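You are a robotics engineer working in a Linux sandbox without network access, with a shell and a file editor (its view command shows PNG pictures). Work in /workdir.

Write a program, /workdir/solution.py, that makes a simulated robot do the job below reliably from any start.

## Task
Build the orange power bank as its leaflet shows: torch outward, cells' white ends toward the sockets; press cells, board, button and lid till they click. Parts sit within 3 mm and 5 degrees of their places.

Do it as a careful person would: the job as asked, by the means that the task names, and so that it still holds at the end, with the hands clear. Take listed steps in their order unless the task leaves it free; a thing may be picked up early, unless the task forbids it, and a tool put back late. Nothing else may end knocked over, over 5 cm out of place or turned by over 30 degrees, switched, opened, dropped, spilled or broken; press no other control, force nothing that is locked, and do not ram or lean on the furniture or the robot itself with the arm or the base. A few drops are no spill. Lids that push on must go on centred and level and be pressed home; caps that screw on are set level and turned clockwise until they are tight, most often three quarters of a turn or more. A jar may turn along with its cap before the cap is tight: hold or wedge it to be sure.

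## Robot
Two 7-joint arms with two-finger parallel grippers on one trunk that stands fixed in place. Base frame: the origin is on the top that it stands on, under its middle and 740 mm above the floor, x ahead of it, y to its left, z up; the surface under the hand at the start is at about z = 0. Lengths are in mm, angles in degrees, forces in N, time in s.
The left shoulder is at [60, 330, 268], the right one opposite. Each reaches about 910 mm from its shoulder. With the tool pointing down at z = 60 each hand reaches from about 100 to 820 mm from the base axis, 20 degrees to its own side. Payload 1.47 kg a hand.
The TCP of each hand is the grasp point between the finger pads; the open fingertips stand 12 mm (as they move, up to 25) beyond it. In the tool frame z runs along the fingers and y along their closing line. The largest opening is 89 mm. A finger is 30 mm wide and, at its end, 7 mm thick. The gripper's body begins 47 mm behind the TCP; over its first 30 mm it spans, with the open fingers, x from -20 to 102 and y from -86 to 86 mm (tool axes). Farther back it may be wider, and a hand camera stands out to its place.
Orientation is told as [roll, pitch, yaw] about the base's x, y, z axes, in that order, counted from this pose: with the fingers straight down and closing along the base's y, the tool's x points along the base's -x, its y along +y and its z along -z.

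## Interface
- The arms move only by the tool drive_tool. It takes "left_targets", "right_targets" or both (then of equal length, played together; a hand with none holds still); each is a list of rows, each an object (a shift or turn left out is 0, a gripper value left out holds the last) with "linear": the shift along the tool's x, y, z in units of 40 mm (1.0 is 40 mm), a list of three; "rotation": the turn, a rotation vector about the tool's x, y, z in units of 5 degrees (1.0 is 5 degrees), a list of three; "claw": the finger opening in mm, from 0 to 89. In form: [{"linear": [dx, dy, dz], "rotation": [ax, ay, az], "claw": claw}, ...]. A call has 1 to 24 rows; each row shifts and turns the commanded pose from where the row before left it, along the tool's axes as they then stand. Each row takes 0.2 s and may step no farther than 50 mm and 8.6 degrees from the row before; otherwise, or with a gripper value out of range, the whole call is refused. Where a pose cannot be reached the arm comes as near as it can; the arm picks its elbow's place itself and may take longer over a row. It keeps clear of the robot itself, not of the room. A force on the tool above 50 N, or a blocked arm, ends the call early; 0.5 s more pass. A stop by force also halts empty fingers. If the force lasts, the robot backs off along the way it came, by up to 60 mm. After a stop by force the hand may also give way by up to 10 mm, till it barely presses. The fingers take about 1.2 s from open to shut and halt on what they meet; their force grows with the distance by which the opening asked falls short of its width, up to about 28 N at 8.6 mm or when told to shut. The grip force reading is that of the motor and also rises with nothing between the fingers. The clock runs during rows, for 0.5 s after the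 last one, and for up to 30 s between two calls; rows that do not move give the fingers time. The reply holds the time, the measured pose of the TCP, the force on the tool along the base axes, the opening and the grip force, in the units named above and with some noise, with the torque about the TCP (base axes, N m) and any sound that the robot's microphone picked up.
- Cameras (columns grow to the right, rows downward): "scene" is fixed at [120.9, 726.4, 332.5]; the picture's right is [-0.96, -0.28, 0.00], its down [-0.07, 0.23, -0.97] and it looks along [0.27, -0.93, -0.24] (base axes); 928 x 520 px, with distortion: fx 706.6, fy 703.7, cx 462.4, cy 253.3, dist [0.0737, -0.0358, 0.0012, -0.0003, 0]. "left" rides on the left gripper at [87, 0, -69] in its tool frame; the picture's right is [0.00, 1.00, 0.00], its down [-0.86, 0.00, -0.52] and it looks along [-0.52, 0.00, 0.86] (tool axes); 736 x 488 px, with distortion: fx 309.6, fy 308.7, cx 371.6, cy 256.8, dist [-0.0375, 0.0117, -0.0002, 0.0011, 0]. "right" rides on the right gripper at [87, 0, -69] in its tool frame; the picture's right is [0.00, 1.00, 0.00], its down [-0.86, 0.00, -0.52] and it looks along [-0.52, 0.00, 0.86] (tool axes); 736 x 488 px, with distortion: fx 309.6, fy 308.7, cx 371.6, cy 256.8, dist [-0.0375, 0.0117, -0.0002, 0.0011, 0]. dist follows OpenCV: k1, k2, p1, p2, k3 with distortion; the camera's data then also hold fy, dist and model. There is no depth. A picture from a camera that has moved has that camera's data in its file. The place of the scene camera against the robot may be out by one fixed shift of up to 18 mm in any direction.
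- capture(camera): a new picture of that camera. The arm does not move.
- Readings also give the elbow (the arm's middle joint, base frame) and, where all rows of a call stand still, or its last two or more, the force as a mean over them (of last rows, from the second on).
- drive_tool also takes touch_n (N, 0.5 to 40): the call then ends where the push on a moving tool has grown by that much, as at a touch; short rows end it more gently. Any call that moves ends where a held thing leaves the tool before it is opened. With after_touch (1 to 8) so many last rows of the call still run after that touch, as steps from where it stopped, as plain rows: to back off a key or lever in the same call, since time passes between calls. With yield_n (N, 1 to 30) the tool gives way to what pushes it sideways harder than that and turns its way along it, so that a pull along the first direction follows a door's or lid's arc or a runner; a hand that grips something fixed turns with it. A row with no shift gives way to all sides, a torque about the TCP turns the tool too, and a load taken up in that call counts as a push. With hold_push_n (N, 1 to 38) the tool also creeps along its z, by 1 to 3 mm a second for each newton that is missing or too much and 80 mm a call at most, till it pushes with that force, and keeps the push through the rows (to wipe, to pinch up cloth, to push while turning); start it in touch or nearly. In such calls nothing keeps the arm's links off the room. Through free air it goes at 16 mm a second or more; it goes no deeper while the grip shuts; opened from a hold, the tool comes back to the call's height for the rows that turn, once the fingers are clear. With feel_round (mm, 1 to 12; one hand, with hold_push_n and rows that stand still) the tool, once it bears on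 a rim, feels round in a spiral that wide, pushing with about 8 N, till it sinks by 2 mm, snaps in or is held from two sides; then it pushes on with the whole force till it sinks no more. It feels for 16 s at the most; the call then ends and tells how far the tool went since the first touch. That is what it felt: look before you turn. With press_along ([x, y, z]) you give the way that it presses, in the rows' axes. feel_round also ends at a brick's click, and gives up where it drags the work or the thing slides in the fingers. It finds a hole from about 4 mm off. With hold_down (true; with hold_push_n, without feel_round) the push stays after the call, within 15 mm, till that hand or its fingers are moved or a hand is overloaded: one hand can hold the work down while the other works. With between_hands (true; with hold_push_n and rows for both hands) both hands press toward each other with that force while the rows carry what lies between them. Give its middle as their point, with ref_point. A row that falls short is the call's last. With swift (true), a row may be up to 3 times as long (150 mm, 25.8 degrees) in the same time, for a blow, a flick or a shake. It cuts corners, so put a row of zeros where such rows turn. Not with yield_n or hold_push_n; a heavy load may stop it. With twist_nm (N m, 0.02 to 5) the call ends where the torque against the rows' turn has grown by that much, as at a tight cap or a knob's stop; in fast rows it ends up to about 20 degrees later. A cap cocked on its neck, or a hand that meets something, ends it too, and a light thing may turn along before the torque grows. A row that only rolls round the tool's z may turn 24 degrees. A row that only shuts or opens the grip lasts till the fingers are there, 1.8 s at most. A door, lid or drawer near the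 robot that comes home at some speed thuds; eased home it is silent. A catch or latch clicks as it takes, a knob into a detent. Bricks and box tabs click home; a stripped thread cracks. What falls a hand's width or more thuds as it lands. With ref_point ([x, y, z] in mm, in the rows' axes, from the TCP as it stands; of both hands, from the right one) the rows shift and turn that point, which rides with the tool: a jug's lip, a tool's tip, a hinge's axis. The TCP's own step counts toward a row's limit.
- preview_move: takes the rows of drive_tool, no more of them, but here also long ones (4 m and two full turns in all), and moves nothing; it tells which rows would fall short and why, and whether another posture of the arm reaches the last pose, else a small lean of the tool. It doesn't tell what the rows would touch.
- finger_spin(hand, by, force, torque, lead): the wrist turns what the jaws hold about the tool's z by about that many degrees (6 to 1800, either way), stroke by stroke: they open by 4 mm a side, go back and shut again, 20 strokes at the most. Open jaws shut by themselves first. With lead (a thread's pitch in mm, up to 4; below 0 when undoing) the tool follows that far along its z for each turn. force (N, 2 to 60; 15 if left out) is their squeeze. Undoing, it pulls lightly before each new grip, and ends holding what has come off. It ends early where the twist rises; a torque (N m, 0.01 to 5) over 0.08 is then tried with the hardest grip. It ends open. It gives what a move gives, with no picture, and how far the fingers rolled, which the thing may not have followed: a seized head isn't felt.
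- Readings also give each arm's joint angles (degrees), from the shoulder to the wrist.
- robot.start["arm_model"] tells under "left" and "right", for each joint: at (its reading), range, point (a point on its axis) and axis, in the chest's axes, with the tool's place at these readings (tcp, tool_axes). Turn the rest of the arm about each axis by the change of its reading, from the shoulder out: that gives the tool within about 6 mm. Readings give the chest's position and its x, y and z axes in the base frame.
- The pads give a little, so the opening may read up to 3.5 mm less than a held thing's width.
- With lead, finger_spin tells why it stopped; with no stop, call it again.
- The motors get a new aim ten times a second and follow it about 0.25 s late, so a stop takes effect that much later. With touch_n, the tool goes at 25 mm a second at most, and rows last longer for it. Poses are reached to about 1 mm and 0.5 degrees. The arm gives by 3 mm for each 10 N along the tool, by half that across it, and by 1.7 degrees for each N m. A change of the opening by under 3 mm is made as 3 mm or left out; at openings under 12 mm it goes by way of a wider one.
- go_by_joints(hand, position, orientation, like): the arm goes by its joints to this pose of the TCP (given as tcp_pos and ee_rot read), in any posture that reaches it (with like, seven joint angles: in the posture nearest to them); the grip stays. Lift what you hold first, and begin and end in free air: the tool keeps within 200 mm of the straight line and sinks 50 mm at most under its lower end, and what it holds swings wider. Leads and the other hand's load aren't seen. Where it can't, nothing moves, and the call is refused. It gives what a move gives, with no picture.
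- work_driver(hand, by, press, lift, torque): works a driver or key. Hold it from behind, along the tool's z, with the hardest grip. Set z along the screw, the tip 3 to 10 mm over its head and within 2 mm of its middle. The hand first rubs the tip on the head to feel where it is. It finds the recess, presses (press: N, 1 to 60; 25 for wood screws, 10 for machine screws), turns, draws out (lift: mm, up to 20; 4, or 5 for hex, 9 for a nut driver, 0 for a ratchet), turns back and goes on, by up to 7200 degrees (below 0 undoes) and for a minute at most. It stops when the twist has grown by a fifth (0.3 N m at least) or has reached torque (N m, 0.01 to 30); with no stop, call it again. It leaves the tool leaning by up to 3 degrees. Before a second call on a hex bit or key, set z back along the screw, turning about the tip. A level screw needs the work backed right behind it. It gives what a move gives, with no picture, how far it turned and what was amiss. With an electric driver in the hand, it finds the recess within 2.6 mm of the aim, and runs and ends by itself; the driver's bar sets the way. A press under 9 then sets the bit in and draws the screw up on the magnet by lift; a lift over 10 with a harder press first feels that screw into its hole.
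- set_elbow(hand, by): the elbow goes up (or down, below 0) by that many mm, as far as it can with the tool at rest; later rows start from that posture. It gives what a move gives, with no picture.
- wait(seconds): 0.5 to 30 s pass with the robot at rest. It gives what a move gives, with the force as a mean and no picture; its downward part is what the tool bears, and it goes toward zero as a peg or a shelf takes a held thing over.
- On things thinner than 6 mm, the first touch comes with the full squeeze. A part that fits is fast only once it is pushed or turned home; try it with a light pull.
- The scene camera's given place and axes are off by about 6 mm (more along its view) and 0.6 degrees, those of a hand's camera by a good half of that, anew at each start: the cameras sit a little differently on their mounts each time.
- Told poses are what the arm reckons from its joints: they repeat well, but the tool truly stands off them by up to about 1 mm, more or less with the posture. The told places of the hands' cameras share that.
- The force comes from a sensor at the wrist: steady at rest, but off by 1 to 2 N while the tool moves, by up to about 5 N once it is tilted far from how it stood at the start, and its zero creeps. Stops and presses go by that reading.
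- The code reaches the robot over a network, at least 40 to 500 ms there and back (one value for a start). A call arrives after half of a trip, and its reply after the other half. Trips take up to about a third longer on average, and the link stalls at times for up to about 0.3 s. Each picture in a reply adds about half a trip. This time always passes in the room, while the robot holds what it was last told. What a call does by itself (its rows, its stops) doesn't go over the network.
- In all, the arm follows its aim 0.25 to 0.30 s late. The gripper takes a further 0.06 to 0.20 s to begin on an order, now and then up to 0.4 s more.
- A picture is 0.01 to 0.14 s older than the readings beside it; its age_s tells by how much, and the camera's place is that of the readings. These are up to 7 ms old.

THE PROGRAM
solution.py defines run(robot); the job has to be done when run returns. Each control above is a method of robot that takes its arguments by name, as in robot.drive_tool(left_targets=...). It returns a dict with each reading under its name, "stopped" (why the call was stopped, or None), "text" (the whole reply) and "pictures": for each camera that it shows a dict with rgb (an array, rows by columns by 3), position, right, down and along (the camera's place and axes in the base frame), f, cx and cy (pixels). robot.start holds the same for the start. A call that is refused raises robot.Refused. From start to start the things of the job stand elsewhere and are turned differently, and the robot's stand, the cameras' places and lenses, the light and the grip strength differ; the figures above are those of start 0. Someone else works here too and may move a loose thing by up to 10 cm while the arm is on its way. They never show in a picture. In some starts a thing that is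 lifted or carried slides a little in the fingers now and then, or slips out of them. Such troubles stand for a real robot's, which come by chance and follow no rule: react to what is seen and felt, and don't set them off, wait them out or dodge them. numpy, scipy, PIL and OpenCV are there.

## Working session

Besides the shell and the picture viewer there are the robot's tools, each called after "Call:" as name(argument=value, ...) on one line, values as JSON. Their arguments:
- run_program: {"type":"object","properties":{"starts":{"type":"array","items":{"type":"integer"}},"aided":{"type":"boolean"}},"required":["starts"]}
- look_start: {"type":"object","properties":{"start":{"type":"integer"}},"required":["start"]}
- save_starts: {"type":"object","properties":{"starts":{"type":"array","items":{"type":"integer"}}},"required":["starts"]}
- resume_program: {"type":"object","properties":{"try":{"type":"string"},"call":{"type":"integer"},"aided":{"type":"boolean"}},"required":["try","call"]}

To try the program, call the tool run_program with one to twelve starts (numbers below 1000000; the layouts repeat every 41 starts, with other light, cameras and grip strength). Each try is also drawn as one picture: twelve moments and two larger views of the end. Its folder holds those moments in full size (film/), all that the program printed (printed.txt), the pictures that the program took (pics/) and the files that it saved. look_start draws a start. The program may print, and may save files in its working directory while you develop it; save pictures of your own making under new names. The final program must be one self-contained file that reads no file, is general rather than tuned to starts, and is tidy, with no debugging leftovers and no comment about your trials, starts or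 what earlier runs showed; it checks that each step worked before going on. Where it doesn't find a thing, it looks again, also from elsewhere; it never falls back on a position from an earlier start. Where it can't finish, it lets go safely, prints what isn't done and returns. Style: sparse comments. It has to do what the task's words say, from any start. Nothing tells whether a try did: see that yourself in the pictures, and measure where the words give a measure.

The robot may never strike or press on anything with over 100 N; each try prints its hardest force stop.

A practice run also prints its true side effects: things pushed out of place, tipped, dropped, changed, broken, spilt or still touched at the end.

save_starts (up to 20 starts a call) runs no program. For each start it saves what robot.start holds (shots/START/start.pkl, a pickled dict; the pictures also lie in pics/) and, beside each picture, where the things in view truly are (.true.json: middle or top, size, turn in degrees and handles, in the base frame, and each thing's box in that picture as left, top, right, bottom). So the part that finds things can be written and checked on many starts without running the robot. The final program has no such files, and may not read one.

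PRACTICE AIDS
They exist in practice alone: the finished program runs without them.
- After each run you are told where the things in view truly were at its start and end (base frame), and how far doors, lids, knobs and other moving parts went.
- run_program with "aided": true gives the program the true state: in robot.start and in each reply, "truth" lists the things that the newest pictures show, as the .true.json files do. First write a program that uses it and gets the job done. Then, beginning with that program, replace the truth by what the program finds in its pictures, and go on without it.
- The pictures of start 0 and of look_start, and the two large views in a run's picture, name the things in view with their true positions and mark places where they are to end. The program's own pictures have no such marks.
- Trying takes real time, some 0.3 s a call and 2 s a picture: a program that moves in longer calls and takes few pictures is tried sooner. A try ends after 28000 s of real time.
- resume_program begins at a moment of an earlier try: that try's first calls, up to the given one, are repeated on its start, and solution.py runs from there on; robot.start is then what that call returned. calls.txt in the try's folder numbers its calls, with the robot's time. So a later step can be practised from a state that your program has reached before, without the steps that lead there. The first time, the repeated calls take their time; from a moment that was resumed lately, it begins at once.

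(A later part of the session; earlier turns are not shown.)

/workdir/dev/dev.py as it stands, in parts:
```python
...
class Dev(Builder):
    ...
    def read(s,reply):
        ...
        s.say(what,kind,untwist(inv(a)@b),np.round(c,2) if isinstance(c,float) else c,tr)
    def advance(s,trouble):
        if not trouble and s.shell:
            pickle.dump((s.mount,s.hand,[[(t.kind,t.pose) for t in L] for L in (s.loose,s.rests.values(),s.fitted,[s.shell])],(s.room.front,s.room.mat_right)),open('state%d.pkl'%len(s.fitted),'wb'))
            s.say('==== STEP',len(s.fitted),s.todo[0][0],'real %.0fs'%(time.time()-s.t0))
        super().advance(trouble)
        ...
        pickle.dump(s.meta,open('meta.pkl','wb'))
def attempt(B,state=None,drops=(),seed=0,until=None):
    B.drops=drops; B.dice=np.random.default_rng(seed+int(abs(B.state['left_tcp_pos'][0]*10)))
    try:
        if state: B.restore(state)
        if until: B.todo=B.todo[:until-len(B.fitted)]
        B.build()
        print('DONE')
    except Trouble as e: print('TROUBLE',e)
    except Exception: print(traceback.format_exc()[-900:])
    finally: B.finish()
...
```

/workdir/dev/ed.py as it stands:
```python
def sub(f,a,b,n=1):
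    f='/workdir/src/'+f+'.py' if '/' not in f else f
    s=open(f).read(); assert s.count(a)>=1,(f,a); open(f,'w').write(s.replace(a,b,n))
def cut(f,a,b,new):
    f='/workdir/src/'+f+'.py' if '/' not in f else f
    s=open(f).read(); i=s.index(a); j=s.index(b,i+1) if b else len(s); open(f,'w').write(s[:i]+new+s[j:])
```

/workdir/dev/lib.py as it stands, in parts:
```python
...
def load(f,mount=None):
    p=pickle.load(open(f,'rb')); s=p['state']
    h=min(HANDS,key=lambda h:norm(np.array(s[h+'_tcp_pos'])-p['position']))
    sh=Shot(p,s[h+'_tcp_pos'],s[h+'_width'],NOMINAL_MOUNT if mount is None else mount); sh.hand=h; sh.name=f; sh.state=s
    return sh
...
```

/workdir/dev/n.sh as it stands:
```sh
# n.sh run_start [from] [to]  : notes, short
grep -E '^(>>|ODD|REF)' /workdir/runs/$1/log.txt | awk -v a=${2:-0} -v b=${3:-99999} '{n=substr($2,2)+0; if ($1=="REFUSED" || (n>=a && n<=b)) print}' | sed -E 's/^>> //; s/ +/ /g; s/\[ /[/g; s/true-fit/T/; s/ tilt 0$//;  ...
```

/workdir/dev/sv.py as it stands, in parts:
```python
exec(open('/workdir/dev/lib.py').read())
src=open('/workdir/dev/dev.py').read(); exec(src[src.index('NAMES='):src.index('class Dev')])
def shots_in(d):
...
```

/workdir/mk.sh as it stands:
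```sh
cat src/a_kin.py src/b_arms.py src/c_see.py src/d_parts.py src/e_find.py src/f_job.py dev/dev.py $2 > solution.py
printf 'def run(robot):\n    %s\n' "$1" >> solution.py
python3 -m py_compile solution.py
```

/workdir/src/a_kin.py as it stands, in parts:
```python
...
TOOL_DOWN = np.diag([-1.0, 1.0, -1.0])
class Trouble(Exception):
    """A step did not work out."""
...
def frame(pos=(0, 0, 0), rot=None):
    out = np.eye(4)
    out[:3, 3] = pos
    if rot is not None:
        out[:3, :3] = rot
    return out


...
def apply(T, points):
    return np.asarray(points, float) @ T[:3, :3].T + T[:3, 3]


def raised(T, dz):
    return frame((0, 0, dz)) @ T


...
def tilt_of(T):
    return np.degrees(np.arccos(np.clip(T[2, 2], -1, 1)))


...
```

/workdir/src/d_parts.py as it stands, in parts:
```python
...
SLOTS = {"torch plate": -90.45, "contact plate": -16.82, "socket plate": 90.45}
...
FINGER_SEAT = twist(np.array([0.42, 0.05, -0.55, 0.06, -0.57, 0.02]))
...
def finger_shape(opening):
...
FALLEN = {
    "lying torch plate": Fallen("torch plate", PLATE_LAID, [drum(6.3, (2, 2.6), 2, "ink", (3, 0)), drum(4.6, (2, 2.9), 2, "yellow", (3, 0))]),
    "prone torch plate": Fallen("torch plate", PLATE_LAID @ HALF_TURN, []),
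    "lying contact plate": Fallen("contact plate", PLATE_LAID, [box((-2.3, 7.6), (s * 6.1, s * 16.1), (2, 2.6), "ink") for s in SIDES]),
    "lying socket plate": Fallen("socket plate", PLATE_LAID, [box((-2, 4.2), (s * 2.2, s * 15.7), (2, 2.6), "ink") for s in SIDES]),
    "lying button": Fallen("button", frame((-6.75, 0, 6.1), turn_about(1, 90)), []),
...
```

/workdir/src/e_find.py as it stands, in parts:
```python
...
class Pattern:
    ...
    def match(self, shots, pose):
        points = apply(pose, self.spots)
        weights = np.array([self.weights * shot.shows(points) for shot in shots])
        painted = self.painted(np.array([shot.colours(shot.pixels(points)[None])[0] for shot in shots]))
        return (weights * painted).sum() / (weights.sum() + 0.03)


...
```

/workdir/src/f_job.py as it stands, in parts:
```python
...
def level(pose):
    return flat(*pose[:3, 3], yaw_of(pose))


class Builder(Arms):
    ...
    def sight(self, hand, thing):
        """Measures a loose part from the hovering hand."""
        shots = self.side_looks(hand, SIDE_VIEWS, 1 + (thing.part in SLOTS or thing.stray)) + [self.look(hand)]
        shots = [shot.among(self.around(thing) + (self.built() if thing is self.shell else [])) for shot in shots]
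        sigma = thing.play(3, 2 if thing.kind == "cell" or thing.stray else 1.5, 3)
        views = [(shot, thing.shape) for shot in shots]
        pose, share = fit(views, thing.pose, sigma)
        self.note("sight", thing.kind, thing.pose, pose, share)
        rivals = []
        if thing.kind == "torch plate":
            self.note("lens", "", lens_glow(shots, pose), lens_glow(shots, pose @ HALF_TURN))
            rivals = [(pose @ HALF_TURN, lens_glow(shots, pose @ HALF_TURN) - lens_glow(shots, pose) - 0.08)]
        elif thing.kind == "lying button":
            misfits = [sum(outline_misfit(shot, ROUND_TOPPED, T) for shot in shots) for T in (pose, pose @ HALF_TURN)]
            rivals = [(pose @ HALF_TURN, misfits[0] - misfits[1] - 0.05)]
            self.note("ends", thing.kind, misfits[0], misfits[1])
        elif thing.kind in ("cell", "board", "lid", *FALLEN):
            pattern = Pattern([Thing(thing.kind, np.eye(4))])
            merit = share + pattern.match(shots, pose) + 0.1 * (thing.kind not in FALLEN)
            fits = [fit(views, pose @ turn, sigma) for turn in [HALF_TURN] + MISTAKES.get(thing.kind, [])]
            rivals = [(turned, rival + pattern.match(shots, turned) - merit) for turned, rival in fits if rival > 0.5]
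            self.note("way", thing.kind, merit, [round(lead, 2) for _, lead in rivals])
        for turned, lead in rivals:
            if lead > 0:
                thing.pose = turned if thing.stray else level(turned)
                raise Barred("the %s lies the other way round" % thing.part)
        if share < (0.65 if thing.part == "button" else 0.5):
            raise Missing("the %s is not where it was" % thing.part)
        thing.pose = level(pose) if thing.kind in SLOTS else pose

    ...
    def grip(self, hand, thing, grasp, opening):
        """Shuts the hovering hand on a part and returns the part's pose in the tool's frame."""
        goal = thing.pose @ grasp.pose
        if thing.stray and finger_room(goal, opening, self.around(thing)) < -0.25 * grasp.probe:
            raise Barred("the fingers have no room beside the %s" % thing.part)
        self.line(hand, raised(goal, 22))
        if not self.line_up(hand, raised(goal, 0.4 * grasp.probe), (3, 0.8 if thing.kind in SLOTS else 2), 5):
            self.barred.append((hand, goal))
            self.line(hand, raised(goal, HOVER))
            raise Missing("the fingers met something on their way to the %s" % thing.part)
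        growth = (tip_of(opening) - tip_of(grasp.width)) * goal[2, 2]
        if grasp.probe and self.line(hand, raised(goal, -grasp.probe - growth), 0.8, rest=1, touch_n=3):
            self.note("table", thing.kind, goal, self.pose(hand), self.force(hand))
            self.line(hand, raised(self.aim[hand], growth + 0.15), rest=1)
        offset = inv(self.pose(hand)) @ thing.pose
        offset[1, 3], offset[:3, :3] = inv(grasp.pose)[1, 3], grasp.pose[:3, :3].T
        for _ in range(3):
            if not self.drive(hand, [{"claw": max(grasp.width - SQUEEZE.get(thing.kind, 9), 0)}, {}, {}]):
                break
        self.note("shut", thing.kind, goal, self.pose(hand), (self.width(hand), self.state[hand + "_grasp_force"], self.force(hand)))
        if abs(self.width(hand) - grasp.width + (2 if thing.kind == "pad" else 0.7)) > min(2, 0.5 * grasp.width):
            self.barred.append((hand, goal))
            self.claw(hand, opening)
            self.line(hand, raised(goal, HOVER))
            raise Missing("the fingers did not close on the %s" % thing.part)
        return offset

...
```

```bash
cd /workdir && for d in runs/04[0-6]_*; do grep -E '^>> #[0-9]+ (table|shut (lying|prone)|sight (lying|prone))|plan relay.*cost' $d/log.txt | sed -E 's/^>> //; s/ +/ /g; s/\[ /[/g; s/np.float64//g; s/array//g' | grep -v button | awk -v d=${d##*/} '/plan relay/{p=$0} /sight/{s=$0; sub(/.*true-fit/,"",s)} /table/{t=$0} /shut/{n=split(p,a," "); for(i=1;i<=n;i++) if(a[i]=="price") pr=a[i+1]; hand=(p~/left/)?"L":"R"; sub(/ (lying|prone) [a-z]+ plate/,"",t); split(t,tt," "); w=$0; sub(/.*\] \(/,"",w); print d,hand,"pr",pr,tt[1],"z",tt[5],"err",s,"w",w}' ; done | cut -c1-150
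```

```text
041_start2 L pr 5 #103 z 3.37 err  [-0.9 0.3 -0.5] 134 tilt 90 w 21.1, 22.4, ([0.3, -0.6, 1.5])) 
041_start2 L pr 0 #134 z 3.48 err  [0.2 0.3 0.3] 134 tilt 90 w 40.5, 23.8, ([0.3, -0.6, 1.7])) 
041_start2 L pr 0 #164 z 3.79 err  [-0.5 -0.4 0. ] 134 tilt 90 w 40.5, 22.2, ([0. , -0.9, 2. ])) 
041_start2 L pr 0 #194 z 3.81 err  [-0.3 -0.4 -0.1] 134 tilt 90 w 40.5, 22.3, ([0.6, 0.2, 2.8])) 
041_start2 L pr 0 #224 z 3.91 err  [-0.1 -0.2 0.1] 134 tilt 90 w 40.5, 22.3, ([0.3, 0.2, 2.4])) 
041_start2 L pr 0 #272 z 3.4 err  [0.1 -0. 0.2] 134 tilt 90 w 40.5, 27.5, ([0.1, -0.5, 0.2])) 
041_start2 L pr 0 #302 z 3.83 err  [-0.1 -0.4 0.2] 134 tilt 90 w 40.5, 22.6, ([0.4, -0.3, 1.8])) 
041_start2 L pr 0 #332 z 3.67 err  [-0.3 -0.5 0.2] 134 tilt 90 w 40.5, 22.2, ([0.8, -0.2, 1.2])) 
041_start2 L pr 0 #362 z 4. err  [-0.2 -0.2 -0. ] 134 tilt 90 w 40.5, 22.6, ([1. , -0.2, 1.6])) 
041_start2 L pr 0 #392 z 4.03 err  [-0.3 -0.6 0.1] 134 tilt 90 w 40.5, 22.6, ([0.5, -0.6, 1.9])) 
041_start2 L pr 0 #440 z 3.59 err  [0. -0.3 0.1] 134 tilt 90 w 40.5, 27.5, ([0.8, -0.4, -0.1])) 
041_start2 L pr 0 #468 z 3.93 err  [-0.2 -0.4 -0. ] 134 tilt 90 w 40.5, 23.1, ([0.3, -0.6, 1.6])) 
041_start2 L pr 0 #498 z 3.86 err  [-0.3 -0.5 0. ] 135 tilt 90 w 40.5, 22.4, ([0.7, -0.4, 1.7])) 
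041_start2 L pr 0 #528 z 4.01 err  [0.1 0.1 -0.1] 134 tilt 90 w 40.5, 22.5, ([0.6, -0.6, 1.9])) 
041_start2 L pr 0 #558 z 4. err  [0. 0.2 -0. ] 134 tilt 90 w 40.5, 22.5, ([0.3, 0.8, 2.8])) 
041_start2 L pr 0 #606 z 4.1 err  [-0.5 -0.3 -0.2] 134 tilt 90 w 40.5, 27.3, ([0.4, 0.2, -0.3])) 
041_start2 L pr 0 #642 z 4. err  [0.1 -0.4 -0.2] 135 tilt 90 w 40.5, 23.0, ([0.7, 0. , 1.9])) 
041_start2 L pr 0 #672 z 3.53 err  [0.1 -0.2 0.3] 135 tilt 90 w 40.5, 22.6, ([0.6, -0.1, 1.9])) 
041_start2 L pr 0 #702 z 3.7 err  [-0.4 -0.2 0.1] 135 tilt 90 w 40.5, 23.6, ([0.4, -0.4, 1.7])) 
041_start2 L pr 0 #732 z 3.82 err  [-0.2 -0.5 -0. ] 134 tilt 90 w 40.5, 27.7, ([0.5, 0.5, -0.1])) 
041_start2 L pr 0 #781 z 3.43 err  [-0. -0.4 0.2] 135 tilt 90 w 40.5, 27.4, ([0.3, 0.1, -0.2])) 
041_start2 L pr 0 #811 z 3.96 err  [0. -0.3 0. ] 135 tilt 90 w 40.5, 22.8, ([0.7, -0.2, 1.4])) 
041_start2 L pr 0 #841 z 4.23 err  [-0.4 -0.3 -0.2] 135 tilt 90 w 40.5, 22.9, ([0.3, -1. , 1.2])) 
041_start2 L pr 0 #871 z 4.09 err  [-0. -0.3 0. ] 135 tilt 90 w 40.5, 22.6, ([0. , 1. , 2.8])) 
041_start2 L pr 0 #901 z 4.45 err  [-0.3 -0.4 -0.4] 135 tilt 90 w 40.5, 22.3, ([0.3, 0.6, 1.8])) 
041_start2 L pr 0 #953 z 3.71 err  [0.3 -0.3 -0. ] 135 tilt 90 w 40.5, 27.1, ([0.3, 0. , -0.2])) 
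041_start2 L pr 0 #983 z 3.88 err  [-0.3 -0.4 0. ] 135 tilt 90 w 40.5, 22.6, ([0.6, 0.3, 0.9])) 
041_start2 L pr 0 #1013 z 3.77 err  [-0.3 -0.5 0.2] 135 tilt 90 w 40.5, 22.1, ([0.4, 0.7, 2.3])) 
041_start2 L pr 0 #1043 z 4.02 err  [-0.2 0.4 -0. ] 135 tilt 90 w 40.5, 21.9, ([0.4, -0.4, 0.7])) 
041_start2 L pr 0 #1073 z 3.92 err  [0.2 -0.5 0.1] 135 tilt 90 w 40.5, 23.1, ([0.4, 0. , 0.9])) 
041_start2 L pr 0 #1121 z 4.06 err  [-0.1 -0.2 -0.1] 134 tilt 90 w 40.5, 26.9, ([0.1, 0.3, 2. ])) 
041_start2 L pr 0 #1151 z 4.01 err  [-0.2 -0.6 -0.1] 134 tilt 90 w 40.5, 22.6, ([0.4, -0.2, 1.2])) 
041_start2 L pr 0 #1181 z 3.91 err  [0.3 0.2 0.2] 134 tilt 90 w 40.5, 22.4, ([0.4, 0.4, 1.6])) 
041_start2 L pr 0 #1211 z 3.83 err  [-0.3 -0.4 0.2] 134 tilt 90 w 40.5, 22.3, ([0.6, 0.2, 0.6])) 
041_start2 L pr 0 #1241 z 3.81 err  [-0.3 -0.3 -0. ] 134 tilt 90 w 40.5, 22.5, ([0.1, 0.7, 1.8])) 
041_start2 L pr 0 #1289 z 3.67 err  [-0.3 -0.4 0.1] 134 tilt 90 w 40.5, 27.8, ([0.3, 0.8, 0. ])) 
041_start2 L pr 0 #1319 z 3.82 err  [-0. -0.5 0.1] 134 tilt 90 w 40.5, 23.4, ([-0.1, 1.1, 3.4])) 
041_start2 L pr 0 #1351 z 4.35 err  [-0.1 0.2 -0.3] 134 tilt 90 w 40.5, 23.1, ([0.4, -0.2, 1.3])) 
041_start2 L pr 0 #1381 z 3.73 err  [0.2 -0.4 0.2] 134 tilt 90 w 40.5, 22.2, ([-0.2, 0.2, 1.6])) 
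041_start2 L pr 0 #1411 z 3.32 err  [-0.1 -0.3 0.6] 134 tilt 90 w 40.5, 22.1, ([-0.3, 0.1, 0.8])) 
041_start2 L pr 0 #1459 z 3.86 err  [-0.7 -0.2 -0.3] 134 tilt 90 w 40.5, 23.0, ([0. , 0.1, 0.9])) 
041_start2 L pr 0 #1489 z 3.86 err  [0.1 0.2 0.1] 134 tilt 90 w 40.5, 22.2, ([0. , 0.1, 1.5])) 
041_start2 L pr 0 #1519 z 3.55 err  [0.3 0.3 0.2] 135 tilt 90 w 40.5, 22.5, ([-0.3, 0.5, 1.9])) 
041_start2 L pr 0 #1549 z 3.97 err  [-0.2 -0.3 0. ] 135 tilt 90 w 40.5, 21.9, ([0.1, 0.2, 1.4])) 
041_start2 L pr 0 #1579 z 4.09 err  [-0.3 -0.3 -0.2] 135 tilt 90 w 40.5, 22.9, ([-0.2, 0.7, 2.2])) 
041_start2 L pr 0 #1627 z 3.7 err  [0.1 -0. 0. ] 135 tilt 90 w 40.5, 27.5, ([-0.6, -0.1, -0.3])) 
041_start2 L pr 0 #1657 z 3.74 err  [-0.4 0. 0.4] 134 tilt 90 w 40.5, 23.4, ([-0.1, -0.3, 1.1])) 
041_start2 L pr 0 #1687 z 4.08 err  [0.3 0.3 0. ] 135 tilt 90 w 40.5, 22.3, ([0.2, -0.2, 1. ])) 
041_start2 L pr 0 #1717 z 3.96 err  [-0.3 0.3 -0.2] 135 tilt 90 w 40.5, 22.1, ([-0.1, -0.4, 1. ])) 
041_start2 L pr 0 #1747 z 4.12 err  [-0.3 0.4 -0. ] 135 tilt 90 w 40.5, 22.6, ([-0.2, 0. , 1.3])) 
042_start2 L pr 30 #262 z 3.11 err  [-0.1 -0.2 -2.2] -169 tilt 100 w 40.5, 26.8, ([0.3, -0.4, -0.1])) 
042_start2 L pr 187 #292 z 1.24 err  [-0.6 0.2 0.1] 135 tilt 90 w 40.5, 22.4, ([1.9, -2.1, -1.2])) 
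043_start10 L pr 6 #78 z 2.78 err  [0.2 -0.2 0.2] -116 tilt 90 w 40.3, 21.8, ([0.2, 0.1, 0.7])) 
043_start10 L pr 187 #110 z 1.33 err  [0.6 -0.4 -0.6] -180 tilt 90 w 40.3, 23.4, ([0.3, 0.1, 0.8])) 
044_start3 R pr 24 #104 z 3.52 err  [0.2 0.5 -2.3] 70 tilt 88 w 21.3, 23.5, ([-0.3, 0. , 0.5])) 
044_start3 R pr 187 #139 z 0.68 err  [0.5 -0.9 -0.8] 135 tilt 90 w 40.2, 23.4, ([-0.3, -0.1, 3.7])) 
044_start6 L pr 72  z  err  [-0.3 -1.9 -14.7] 174 tilt 7 w 40.7, 27.7, ([0.1, 0. , 0.1])) 
044_start6 R pr 187 #207 z 0.15 err  [-0.3 0.5 0. ] -0 tilt 90 w 40.3, 22.4, ([0. , -0.9, 0. ])) 
046_start0 L pr 0 #201 z 1.96 err  [0.1 -0.1 -1. ] 180 tilt 90 w 11.9, 0.0, ([0.3, 0. , 2.7])) 
046_start0 L pr 0 #240 z 2.23 err  [-0.2 -0.4 -1.2] -180 tilt 90 w 11.9, 0.7, ([0.1, 0. , 3.1])) 
046_start0 L pr 0 #279 z 2.23 err  [-0.4 -0.8 -1. ] 180 tilt 90 w 21.3, 22.6, ([0.4, 0.1, 0. ])) 
046_start0 R pr 187 #313 z 1.19 err  [-0.1 0.9 0.1] -179 tilt 90 w 40.5, 22.8, ([-0.8, 0.2, 0.4])) 
046_start2 L pr 24 #118 z 1.97 err  [0.5 0. 0.2] 135 tilt 90 w 40.5, 27.0, ([0.3, -0.4, -0.5])) 
046_start2 L pr 187 #149 z 1.18 err  [-0.8 -0.4 0.1] 180 tilt 90 w 40.5, 27.2, ([-2.1, 0.7, 1.7])) 
046_start2 L pr 30 #337 z 1.92 err  [0. -0.1 0.3] -151 tilt 90 w 40.5, 27.6, ([0.5, -1.2, 0. ])) 
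046_start2 L pr 187 #373 z 0.64 err  [-0.3 0.7 0.6] 180 tilt 90 w 40.5, 27.2, ([1.8, -2. , -0.7])) 
046_start3 R pr 6 #205 z 0.53 err  [0.5 -0.3 0.1] 135 tilt 90 w 30.8, 0.0, ([0.4, 0. , 2.3])) 
046_start3 R pr 132 #250 z 0.77 err  [-0.6 -0.4 -0.9] 134 tilt 90 w 30.4, 0.0, ([0.4, -0.3, 0.6])) 
046_start3 R pr 132 #334 z 0.15 err  [-0.8 -0.2 -0.3] 135 tilt 90 w 30.8, 0.0, ([0.2, 0.3, 1.3])) 
046_start3 R pr 132 #378 z -0.64 err  [-0.3 -0.8 -0.3] 135 tilt 90 w 31.1, 0.1, ([0.7, 0.4, 0.5])) 
046_start3 R pr 24 #423 z -1.92 err  [0.2 0.4 0.2] 134 tilt 90 w 31.1, 0.0, ([-0.1, 0.6, 0.9])) 
046_start3 R pr 132 #488 z 0.57 err  [-1. 0.1 -0.2] 134 tilt 90 w 40.2, 22.9, ([0.4, 0.1, 0.7])) 
046_start3 R pr 30 #531 z -0.9 err  [0.2 -0.2 0.3] 134 tilt 90 w 31.1, 0.0, ([0.9, 0.4, 2.5])) 
046_start6 L pr 30 #83 z 0.59 err  [-0.2 -0.6 -4. ] 179 tilt 111 w 31.8, 0.3, ([-0.4, -0.4, 2.2])) 
046_start6 L pr 30 #122 z 2.3 err  [0. 0.9 0.1] 141 tilt 90 w 40.3, 22.7, ([-0.1, -0.3, 0.4])) 
046_start6 R pr 187 #173 z 0.85 err  [-0. 0. -0.7] 134 tilt 90 w 40.3, 24.3, ([-0.4, 1.2, 1. ])) 
046_start6 L pr 0 #387 z 2.62 err  [0.6 0.7 0.3] 129 tilt 90 w 40.3, 27.4, ([-0.2, 0. , 0.4])) 
046_start6 R pr 187 #423 z 0.79 err  [0.3 0.4 -0.3] 180 tilt 90 w 40.3, 22.3, ([-0.7, -0.9, 0. ])) 
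```

```bash
cd /workdir && grep -E '^#(203|204|205|206|207) ' runs/046_start3/log.txt | cut -c1-420
```

```text
#203 drive_tool right {} t=333.1 p=[448.1, -489.8, 48.1] r=[-0.7, -0.6, -2.3] F=[0.3, 0.3, 0.4] M=[-0.04, 0.04, 0.01] w=47.9 g=0.1 q=[-27.8, 9.3, 5.3, 140.1, -2.5, 29.8, 162.0]
#204 drive_tool right {'touch_n': 5} t=335.4 p=[448.4, -490.4, 27.9] r=[-0.7, -0.7, -2.3] F=[0.2, 0.4, 0.5] M=[-0.06, 0.02, 0.01] w=47.9 g=0.0 q=[-27.4, 12.6, 4.8, 140.2, -3.3, 26.4, 162.5]
#205 drive_tool right {'touch_n': 3} t=337.4 p=[448.8, -490.4, 25.9] r=[-0.7, -0.7, -2.3] F=[0.3, 0.2, 0.9] M=[-0.06, 0.02, 0.01] w=47.9 g=0.1 q=[-27.2, 13.0, 4.6, 140.2, -3.4, 26.1, 162.7] ["stopped in row 6 (right hand): the force on the tool changed by as much as was asked; the commanded pose now lies on the row's line, as far along as the tool got"]
#206 drive_tool right {} t=338.5 p=[448.6, -490.5, 26.9] r=[-0.7, -0.7, -2.3] F=[0.0, 0.2, 0.7] M=[-0.03, -0.01, 0.01] w=47.9 g=0.0 q=[-27.3, 12.8, 4.7, 140.2, -3.3, 26.2, 162.5]
#207 drive_tool right {} t=340.4 p=[448.8, -490.5, 27.5] r=[-0.6, -0.7, -2.3] F=[0.4, 0.0, 2.3] M=[0.0, 0.04, 0.0] w=30.8 g=0.0 q=[-27.3, 12.7, 4.7, 140.1, -3.2, 26.4, 162.4]
```

```bash
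cd /workdir && ls runs/046_start3/pics | head -50 | tr '\n' ' '; cat dev/s.py; python3 dev/s.py 046_start3 1.6 150,150,600,488 202r 290r
```

```text
000_left.json 000_left.png 000_right.json 000_right.png 000_scene.json 000_scene.png 009_left.json 009_left.png 012_left.json 012_left.png 016_left.json 016_left.png 019_left.json 019_left.png 027_right.json 027_right.png 030_right.json 030_right.png 034_right.json 034_right.png 037_right.json 037_right.png 042_right.json 042_right.png 046_right.json 046_right.png 049_right.json 049_right.png 064_right.json 064_right.png 069_right.json 069_right.png 073_right.json 073_right.png 092_right.json 092_right.png 095_right.json 095_right.png 099_right.json 099_right.png 102_right.json 102_right.png 107_right.json 107_right.png 111_right.json 111_right.png 113_right.json 113_right.png 125_right.json 125_right.png # usage: s.py run scale crop|- n n n
exec(open('/workdir/dev/lib.py').read())
import os
if os.path.exists('pics/t.png'): os.remove('pics/t.png')
S=shots_of(sys.argv[1]); sc=float(sys.argv[2]); crop=(0,0,736,488) if sys.argv[3]=='-' else tuple(map(int,sys.argv[3].split(','))); ims=[]
for a in sys.argv[4:]:
    raw=a.endswith('r'); n=max(k for k in S if k<=int(a.rstrip('r'))); sh=shot_from(*S[n])
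    items=[] if raw else [(SHAPES[k],b) for w,k,_,b in sh.m['fits']]
    x0,y0,x1,y1=crop; im=cv2.resize((255*(sh.rgb[y0:y1,x0:x1]/255)**.8).astype('u1'),None,fx=sc,fy=sc,interpolation=cv2.INTER_CUBIC)
    for k,(shape,pose) in enumerate(items):
        for u in visible_edges(sh,shape,pose)[1]: cv2.circle(im,tuple((((u-[x0,y0]+.5)*sc-.5)*16).astype(int).tolist()),10,[(0,255,0),(255,0,255),(255,255,0)][k%3],-1,cv2.LINE_AA,4)
    cv2.putText(im,str(n),(4,16),0,.55,(255,255,0),2); ims.append(im)
save('pics/t.png',montage(ims))
```

View /workdir/pics/t.png

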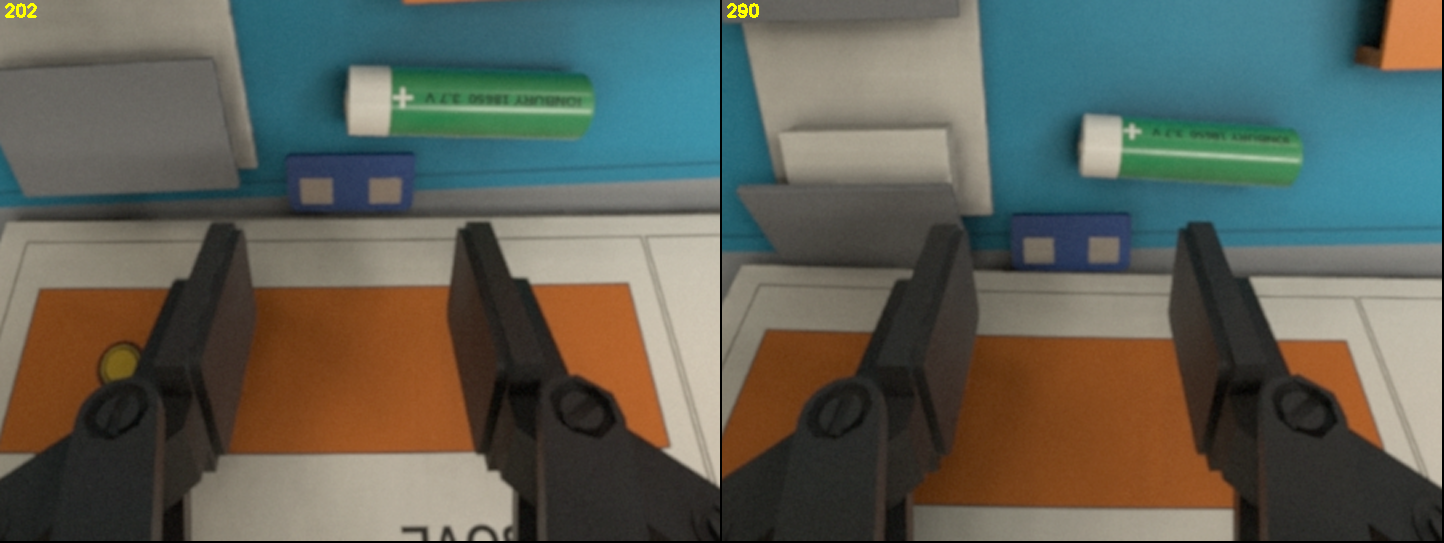

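```bash
cd /workdir && cat > /tmp/t.py <<'EOF'
exec(open('/workdir/dev/lib.py').read())
import re,glob
for d in sorted(glob.glob('runs/04[1-6]_*')):
    L=open(d+'/log.txt').read().split('\n'); calls={}
    for l in L:
        m=re.match(r'#(\d+) drive_tool (\w+).* p=(\[.*?\]) r=(\[.*?\]) F=(\[.*?\]) M=.* w=([\d.]+)',l)
        if m: calls[int(m[1])]=(m[2],eval(m[3]),eval(m[4]),eval(m[5]),float(m[6]))
    k=0
    for l in L:
        m=re.match(r'>> #(\d+) table (.*?) \[',l)
        if m and (k:=k+1)<(4 if '041' in d else 99):
            n=int(m[1]); out=[]
            for j in (n,n+1,n+2):
                if j not in calls: continue
                h,p,r,F,w=calls[j]; T=frame(p,Rotation.from_euler('xyz',r,degrees=True).as_matrix()@TOOL_DOWN)
                f=finger_shape(round(w)); P=apply(T@FINGER_SEAT,np.vstack([f.points,f.hull[-32:]]))
                out.append('low %.1f w %.0f Fz %.1f'%(P[:,2].min(),w,F[2]))
            print(d[5:],n,h[0],np.round(p[:2]),'lean %.0f'%tilt_of(T@frame(rot=TOOL_DOWN)),' | '.join(out))
EOF
python3 /tmp/t.py
```

```text
041_start2 103 l [  67. -162.] lean 0 low 0.8 w 33 Fz 0.2 | low 0.8 w 33 Fz 0.2 | low 1.0 w 21 Fz 1.5
041_start2 134 l [200. -96.] lean 0 low 0.9 w 52 Fz 0.4 | low 1.8 w 52 Fz 0.8 | low 0.7 w 40 Fz 1.7
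041_start2 164 l [201. -97.] lean 0 low 0.9 w 52 Fz 0.6 | low 1.9 w 52 Fz 0.2 | low 0.8 w 40 Fz 2.0
042_start2 262 l [ 260. -374.] lean 5 low 3.2 w 48 Fz 0.7 | low 4.1 w 48 Fz -0.3 | low 3.4 w 40 Fz -0.1
042_start2 292 l [218. -95.] lean 57 low 1.1 w 48 Fz -0.2 | low 2.0 w 48 Fz -1.2 | low 1.4 w 40 Fz -1.2
043_start10 78 l [ 166. -186.] lean 2 low 0.8 w 47 Fz 1.0 | low 1.8 w 47 Fz 0.3 | low 1.0 w 40 Fz 0.7
043_start10 110 l [257. -96.] lean 57 low 1.2 w 48 Fz 1.1 | low 1.2 w 48 Fz 0.8 | low 1.5 w 40 Fz 0.8
043_start17 472 r [ 350. -319.] lean 0 low 0.6 w 46 Fz 0.6 | low 1.7 w 46 Fz 0.2 | low 0.9 w 37 Fz 1.3
044_start3 104 r [ 241. -471.] lean 10 low 1.2 w 28 Fz 0.6 | low 1.2 w 28 Fz 0.3 | low 1.2 w 21 Fz 0.5
044_start3 139 r [ 213. -334.] lean 57 low 1.1 w 47 Fz 1.0 | low 1.1 w 47 Fz 1.0 | low 1.8 w 40 Fz 3.7
044_start6 207 r [ 259. -180.] lean 57 low 1.0 w 48 Fz 0.8 | low 1.0 w 48 Fz 0.3 | low 1.6 w 40 Fz 0.0
046_start0 201 l [ 208. -225.] lean 1 low 2.3 w 28 Fz -0.1 | low 2.3 w 28 Fz -0.4 | low 4.3 w 12 Fz 2.7
046_start0 240 l [ 202. -229.] lean 1 low 2.4 w 28 Fz 0.5 | low 2.3 w 28 Fz 0.0 | low 4.1 w 12 Fz 3.1
046_start0 279 l [ 192. -233.] lean 0 low 2.2 w 28 Fz 0.0 | low 2.2 w 28 Fz -0.3 | low 2.3 w 21 Fz 0.0
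046_start0 313 r [ 232. -126.] lean 57 low 1.3 w 48 Fz 0.8 | low 1.3 w 48 Fz 0.6 | low 1.6 w 40 Fz 0.4
046_start2 118 l [  95. -104.] lean 16 low 1.2 w 48 Fz -0.1 | low 2.3 w 48 Fz -0.3 | low 1.4 w 40 Fz -0.5
046_start2 149 l [183. -98.] lean 57 low 1.3 w 49 Fz 2.2 | low 2.1 w 49 Fz 1.3 | low 1.6 w 40 Fz 1.7
046_start2 337 l [ 254. -329.] lean 15 low 5.7 w 47 Fz 0.5 | low 6.9 w 47 Fz 0.2 | low 6.3 w 40 Fz 0.0
046_start2 373 l [218. -95.] lean 57 low 1.3 w 49 Fz -0.3 | low 1.3 w 49 Fz -0.7 | low 1.6 w 40 Fz -0.7
046_start3 205 r [ 449. -490.] lean 1 low 2.9 w 48 Fz 0.9 | low 3.9 w 48 Fz 0.7 | low 2.9 w 31 Fz 2.3
046_start3 250 r [ 445. -487.] lean 46 low 1.7 w 47 Fz 0.5 | low 2.6 w 47 Fz -0.2 | low 3.0 w 30 Fz 0.8
046_start3 334 r [ 446. -493.] lean 48 low 1.5 w 47 Fz 0.6 | low 2.5 w 47 Fz 0.0 | low 2.8 w 31 Fz 3.0
046_start3 378 r [ 450. -498.] lean 41 low 3.4 w 47 Fz 0.1 | low 4.6 w 47 Fz 0.0 | low 3.9 w 31 Fz 0.5
046_start3 423 r [ 451. -496.] lean 13 low 5.2 w 47 Fz 1.0 | low 6.5 w 47 Fz 0.8 | low 5.0 w 31 Fz 0.9
046_start3 488 r [ 448. -495.] lean 46 low 1.6 w 48 Fz 0.8 | low 2.5 w 48 Fz 0.3 | low 2.0 w 40 Fz 0.7
046_start3 531 r [ 445. -622.] lean 15 low 4.4 w 47 Fz 2.2 | low 4.5 w 47 Fz 1.2 | low 3.8 w 31 Fz 2.5
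046_start6 83 l [ 248. -328.] lean 5 low 10.9 w 47 Fz 0.0 | low 11.4 w 47 Fz -0.1 | low 11.1 w 32 Fz 2.2
046_start6 122 l [ 260. -326.] lean 15 low 5.1 w 47 Fz 0.9 | low 6.1 w 47 Fz 0.0 | low 5.6 w 40 Fz 0.4
046_start6 173 r [ 238. -157.] lean 57 low 1.3 w 47 Fz 1.3 | low 2.0 w 47 Fz 0.8 | low 1.6 w 40 Fz 1.0
046_start6 387 l [ 210. -191.] lean 0 low 0.8 w 47 Fz 0.7 | low 1.8 w 47 Fz 0.2 | low 1.1 w 40 Fz 0.4
046_start6 423 r [ 263. -186.] lean 57 low 1.2 w 49 Fz 0.3 | low 1.2 w 49 Fz 0.0 | low 1.4 w 40 Fz 0.0
```

```bash
cd /workdir && python3 dev/s.py 046_start0 2.2 220,200,520,450 198r 237r 276r; grep -E '^#(199|200|201|202|203|279|280|281) ' runs/046_start0/log.txt | cut -c1-200
```

```text
#199 drive_tool left {} t=322.7 p=[207.9, -223.1, 50.3] r=[0.8, 0.3, 115.1] F=[0.2, 0.3, -0.6] M=[-0.04, 0.03, 0.02] w=28.1 g=0.1 q=[67.4, 32.5, 8.3, 103.6, -5.3, 43.9, 13.4]
#200 drive_tool left {'touch_n': 5} t=324.9 p=[207.6, -223.9, 30.1] r=[0.9, 0.3, 115.2] F=[0.1, 0.3, -0.4] M=[-0.03, 0.01, 0.01] w=28.1 g=0.0 q=[69.1, 34.6, 6.4, 103.7, -4.3, 41.4, 12.7]
#201 drive_tool left {'touch_n': 3} t=327.1 p=[207.7, -223.7, 26.8] r=[0.8, 0.3, 115.2] F=[0.2, 0.5, -0.1] M=[-0.03, 0.03, 0.02] w=28.1 g=0.0 q=[69.1, 35.0, 6.3, 103.7, -4.4, 41.1, 12.8] ["stopped in 
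#202 drive_tool left {} t=328.1 p=[207.7, -223.8, 26.8] r=[0.9, 0.3, 115.2] F=[0.2, 0.5, -0.4] M=[-0.04, 0.03, 0.01] w=28.1 g=0.1 q=[69.1, 35.0, 6.4, 103.7, -4.4, 41.0, 12.8]
#203 drive_tool left {} t=329.7 p=[208.0, -224.9, 28.8] r=[0.8, 0.5, 115.2] F=[0.3, 0.0, 2.7] M=[-0.02, 0.02, 0.0] w=11.9 g=0.0 q=[69.1, 34.9, 6.4, 103.6, -4.4, 41.2, 12.7]
#279 drive_tool left {'touch_n': 3} t=454.2 p=[192.6, -233.1, 26.5] r=[0.0, 0.1, 116.0] F=[0.3, 0.3, 0.0] M=[-0.02, 0.05, 0.0] w=28.1 g=0.0 q=[78.8, 36.0, -2.4, 101.8, 2.0, 42.2, 11.4] ["stopped in ro
#280 drive_tool left {} t=455.3 p=[192.6, -233.2, 26.5] r=[-0.1, 0.1, 116.0] F=[0.3, 0.1, -0.3] M=[0.0, 0.06, 0.0] w=28.1 g=0.1 q=[78.8, 36.0, -2.4, 101.7, 1.9, 42.2, 11.4]
#281 drive_tool left {} t=457.1 p=[192.5, -233.3, 26.8] r=[-0.1, 0.1, 116.0] F=[0.4, 0.1, 0.0] M=[-0.02, 0.04, 0.0] w=21.3 g=22.6 q=[78.9, 35.9, -2.4, 101.7, 1.9, 42.3, 11.5]
```

View /workdir/pics/t.png

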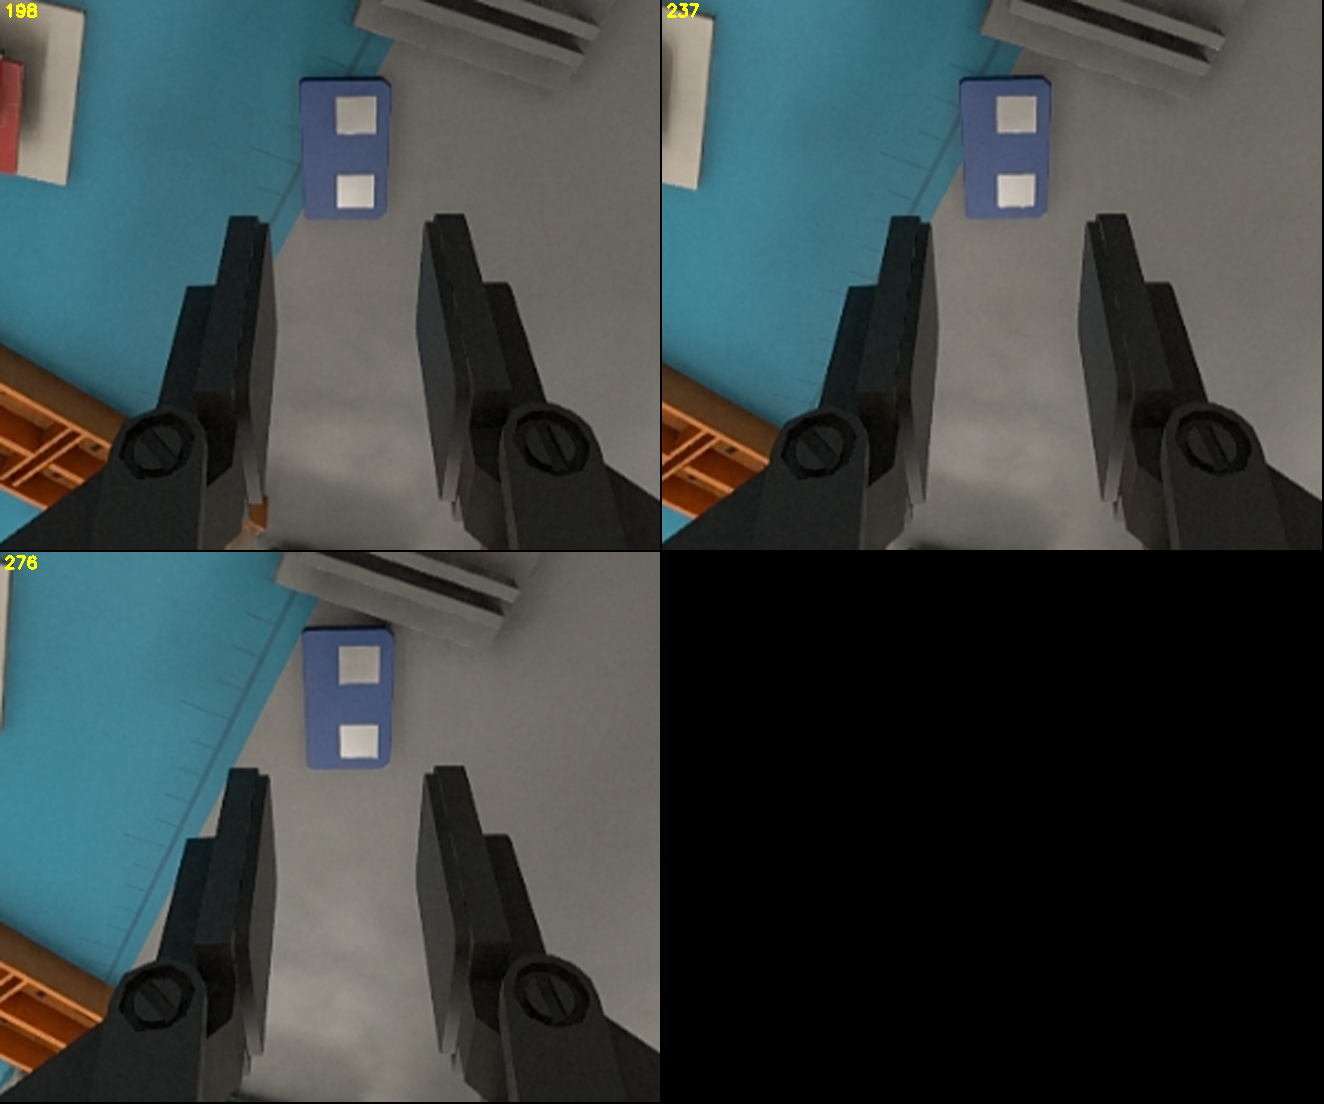

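```bash
cd /workdir && cat > /tmp/t.py <<'EOF'
import pickle,glob
for d in sorted(glob.glob('runs/04[36]_*')):
    M=pickle.load(open(d+'/meta.pkl','rb')); out=None
    for n,m in M.items():
        for t in m['truth']:
            if 'leaflet' in t['name']: out=t
    m=M[max(M)]
    print(d[5:],[round(x) for x in m['room']],out and {k:out[k] for k in ('centre','size','yaw') if k in out})
EOF
python3 /tmp/t.py; sed -n 1,75p src/c_see.py
```

```text
043_start10 [503, -421] {'centre': [619.0, -130.0, 133.0], 'size': [420.0, 193.0, 265.0], 'yaw': -90.0}
043_start11 [503, -421] {'centre': [625.0, -142.0, 133.0], 'size': [420.0, 193.0, 265.0], 'yaw': -90.0}
043_start12 [503, -421] {'centre': [610.0, -120.0, 133.0], 'size': [420.0, 193.0, 265.0], 'yaw': -90.0}
043_start15 [503, -418] {'centre': [620.0, -115.0, 133.0], 'size': [420.0, 193.0, 265.0], 'yaw': -92.0}
043_start16 [503, -616] {'centre': [620.0, -402.0, 133.0], 'size': [420.0, 193.0, 265.0], 'yaw': -89.0}
043_start17 [503, -619] {'centre': [618.0, -254.0, 133.0], 'size': [420.0, 193.0, 265.0], 'yaw': -91.0}
043_start18 [503, -421] {'centre': [619.0, -146.0, 133.0], 'size': [420.0, 193.0, 265.0], 'yaw': -88.0}
043_start19 [503, -418] {'centre': [619.0, -130.0, 133.0], 'size': [420.0, 193.0, 265.0], 'yaw': -90.0}
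046_start0 [506, -418] {'centre': [615.0, -147.0, 133.0], 'size': [420.0, 193.0, 265.0], 'yaw': -91.0}
046_start2 [503, -421] None
046_start3 [455, -667] {'centre': [571.0, -399.0, 133.0], 'size': [420.0, 193.0, 265.0], 'yaw': -91.0}
046_start6 [506, -421] None
# ---------------------------------------------------------------- shapes

class Solid:
    """A convex prism: an anticlockwise outline drawn out along one axis."""

    def __init__(self, outline, low, high, axis=2, paint="orange", smooth=False):
        outline, n = np.asarray(outline, float), len(outline)
        order = np.argsort([(axis + 1) % 3, (axis + 2) % 3, axis])
        side = unit(np.roll(outline, -1, 0) - outline)
        self.corners = np.vstack([np.c_[outline, np.full(n, h)] for h in (low, high)])[:, order]
        self.normals = np.vstack([np.c_[side[:, 1], -side[:, 0], np.zeros(n)], -UP, UP])[:, order]
        self.offsets = (self.corners @ self.normals.T).max(0)
        self.paint = paint
        self.edges = []
        for i in range(n):
            j = (i + 1) % n
            self.edges += [(i, j, i, n, False), (n + i, n + j, i, n + 1, False), (j, n + j, i, j, smooth)]

    def moved(self, T):
        solid = copy.copy(self)
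        solid.corners, solid.normals = apply(T, self.corners), self.normals @ T[:3, :3].T
        solid.offsets = (solid.corners @ solid.normals.T).max(0)
        return solid


def box(x, y, z, paint="orange"):
    (x0, x1), (y0, y1) = sorted(x), sorted(y)
    return Solid([(x0, y0), (x1, y0), (x1, y1), (x0, y1)], min(z), max(z), 2, paint)


def drum(radius, span, axis, paint, centre=(0, 0), sides=24):
    a = np.linspace(0, 2 * np.pi, sides, endpoint=False)
    return Solid(radius * np.c_[np.cos(a), np.sin(a)] + centre, *sorted(span), axis, paint, smooth=True)


def slab(u, v, cut, span, axis, paint, facets=1):
    """A rectangle with its corners cut or rounded, drawn out along an axis."""
    outline = []
    for k, centre in enumerate([(u[1] - cut, v[1] - cut), (u[0] + cut, v[1] - cut), (u[0] + cut, v[0] + cut), (u[1] - cut, v[0] + cut)]):
        a = np.radians(90 * k + np.linspace(0, 90, facets + 1))
        outline += list(centre + cut * np.c_[np.cos(a), np.sin(a)])
    return Solid(outline, *sorted(span), axis, paint, smooth=facets > 1)


class Shape:
    """Solids, with points along those of their edges that can show. Blinds only hide."""

    def __init__(self, solids, spacing=2.0, blinds=()):
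        self.solids = solids
        every = list(solids) + list(blinds)
        self.normals = np.vstack([s.normals for s in every])
        self.offsets = np.concatenate([s.offsets for s in every])
        self.firsts = np.cumsum([0] + [len(s.offsets) for s in every[:-1]])
        self.corners = np.vstack([s.corners for s in solids])
        self.hull = np.vstack([s.corners for s in every])
        rows, base = [], 0
        for k, s in enumerate(solids):
            for a, b, f, g, smooth in s.edges:
                count = max(1, int(round(norm(s.corners[a] - s.corners[b]) / spacing)))
                rows += [(base + a, base + b, self.firsts[k] + f, self.firsts[k] + g, smooth, k, (i + 0.5) / count) for i in range(count)]
            base += len(s.corners)
        rows = np.array(rows)
        a, b, f, g = rows[:, :4].astype(int).T
        points = self.corners[a] + rows[:, 6:] * (self.corners[b] - self.corners[a])
        beside = [self.distance(points + 0.08 * (p * self.normals[f] + q * self.normals[g])) < 0 for p, q in ((1, -1), (-1, 1), (1, 1))]
        keep = ~np.any(beside, 0)
        self.ends, self.share, self.points = np.c_[a, b][keep], rows[keep, 6:], points[keep]
        self.tangents = unit(self.corners[b] - self.corners[a])[keep]
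        self.faces = np.stack([self.normals[f], self.normals[g]], 1)[keep]
        self.smooth = rows[keep, 4] > 0
        self.paints = np.array([s.paint for s in solids])[rows[keep, 5].astype(int)]

    def distance(self, points):
        return np.maximum.reduceat(points @ self.normals.T - self.offsets, self.firsts, 1).min(1)
```

```bash
cd /workdir && cat > /tmp/e.py <<'EOF'
exec(open('/workdir/dev/ed.py').read())
sub('f_job','thing.pose = level(pose) if thing.kind in SLOTS else pose','thing.pose = level(pose) if thing.kind in SLOTS or (thing.kind in FALLEN and tilt_of(pose) < 3.5) else pose')
sub('f_job','raised(self.aim[hand], growth + 0.15)','raised(self.aim[hand], growth - 0.2)')
sub('/workdir/dev/dev.py',"        if until: B.todo=B.todo[:until-len(B.fitted)]\n","        B.until=until\n")
sub('/workdir/dev/dev.py',"    def advance(s,trouble):\n","    until=None\n    def advance(s,trouble):\n        if s.until and len(s.fitted)>=s.until: raise Trouble('until')\n")
EOF
python3 /tmp/e.py; sh mk.sh 'attempt(Dev(robot),drops=(7,8,9,10,11))'
```

```text
(no output)
```

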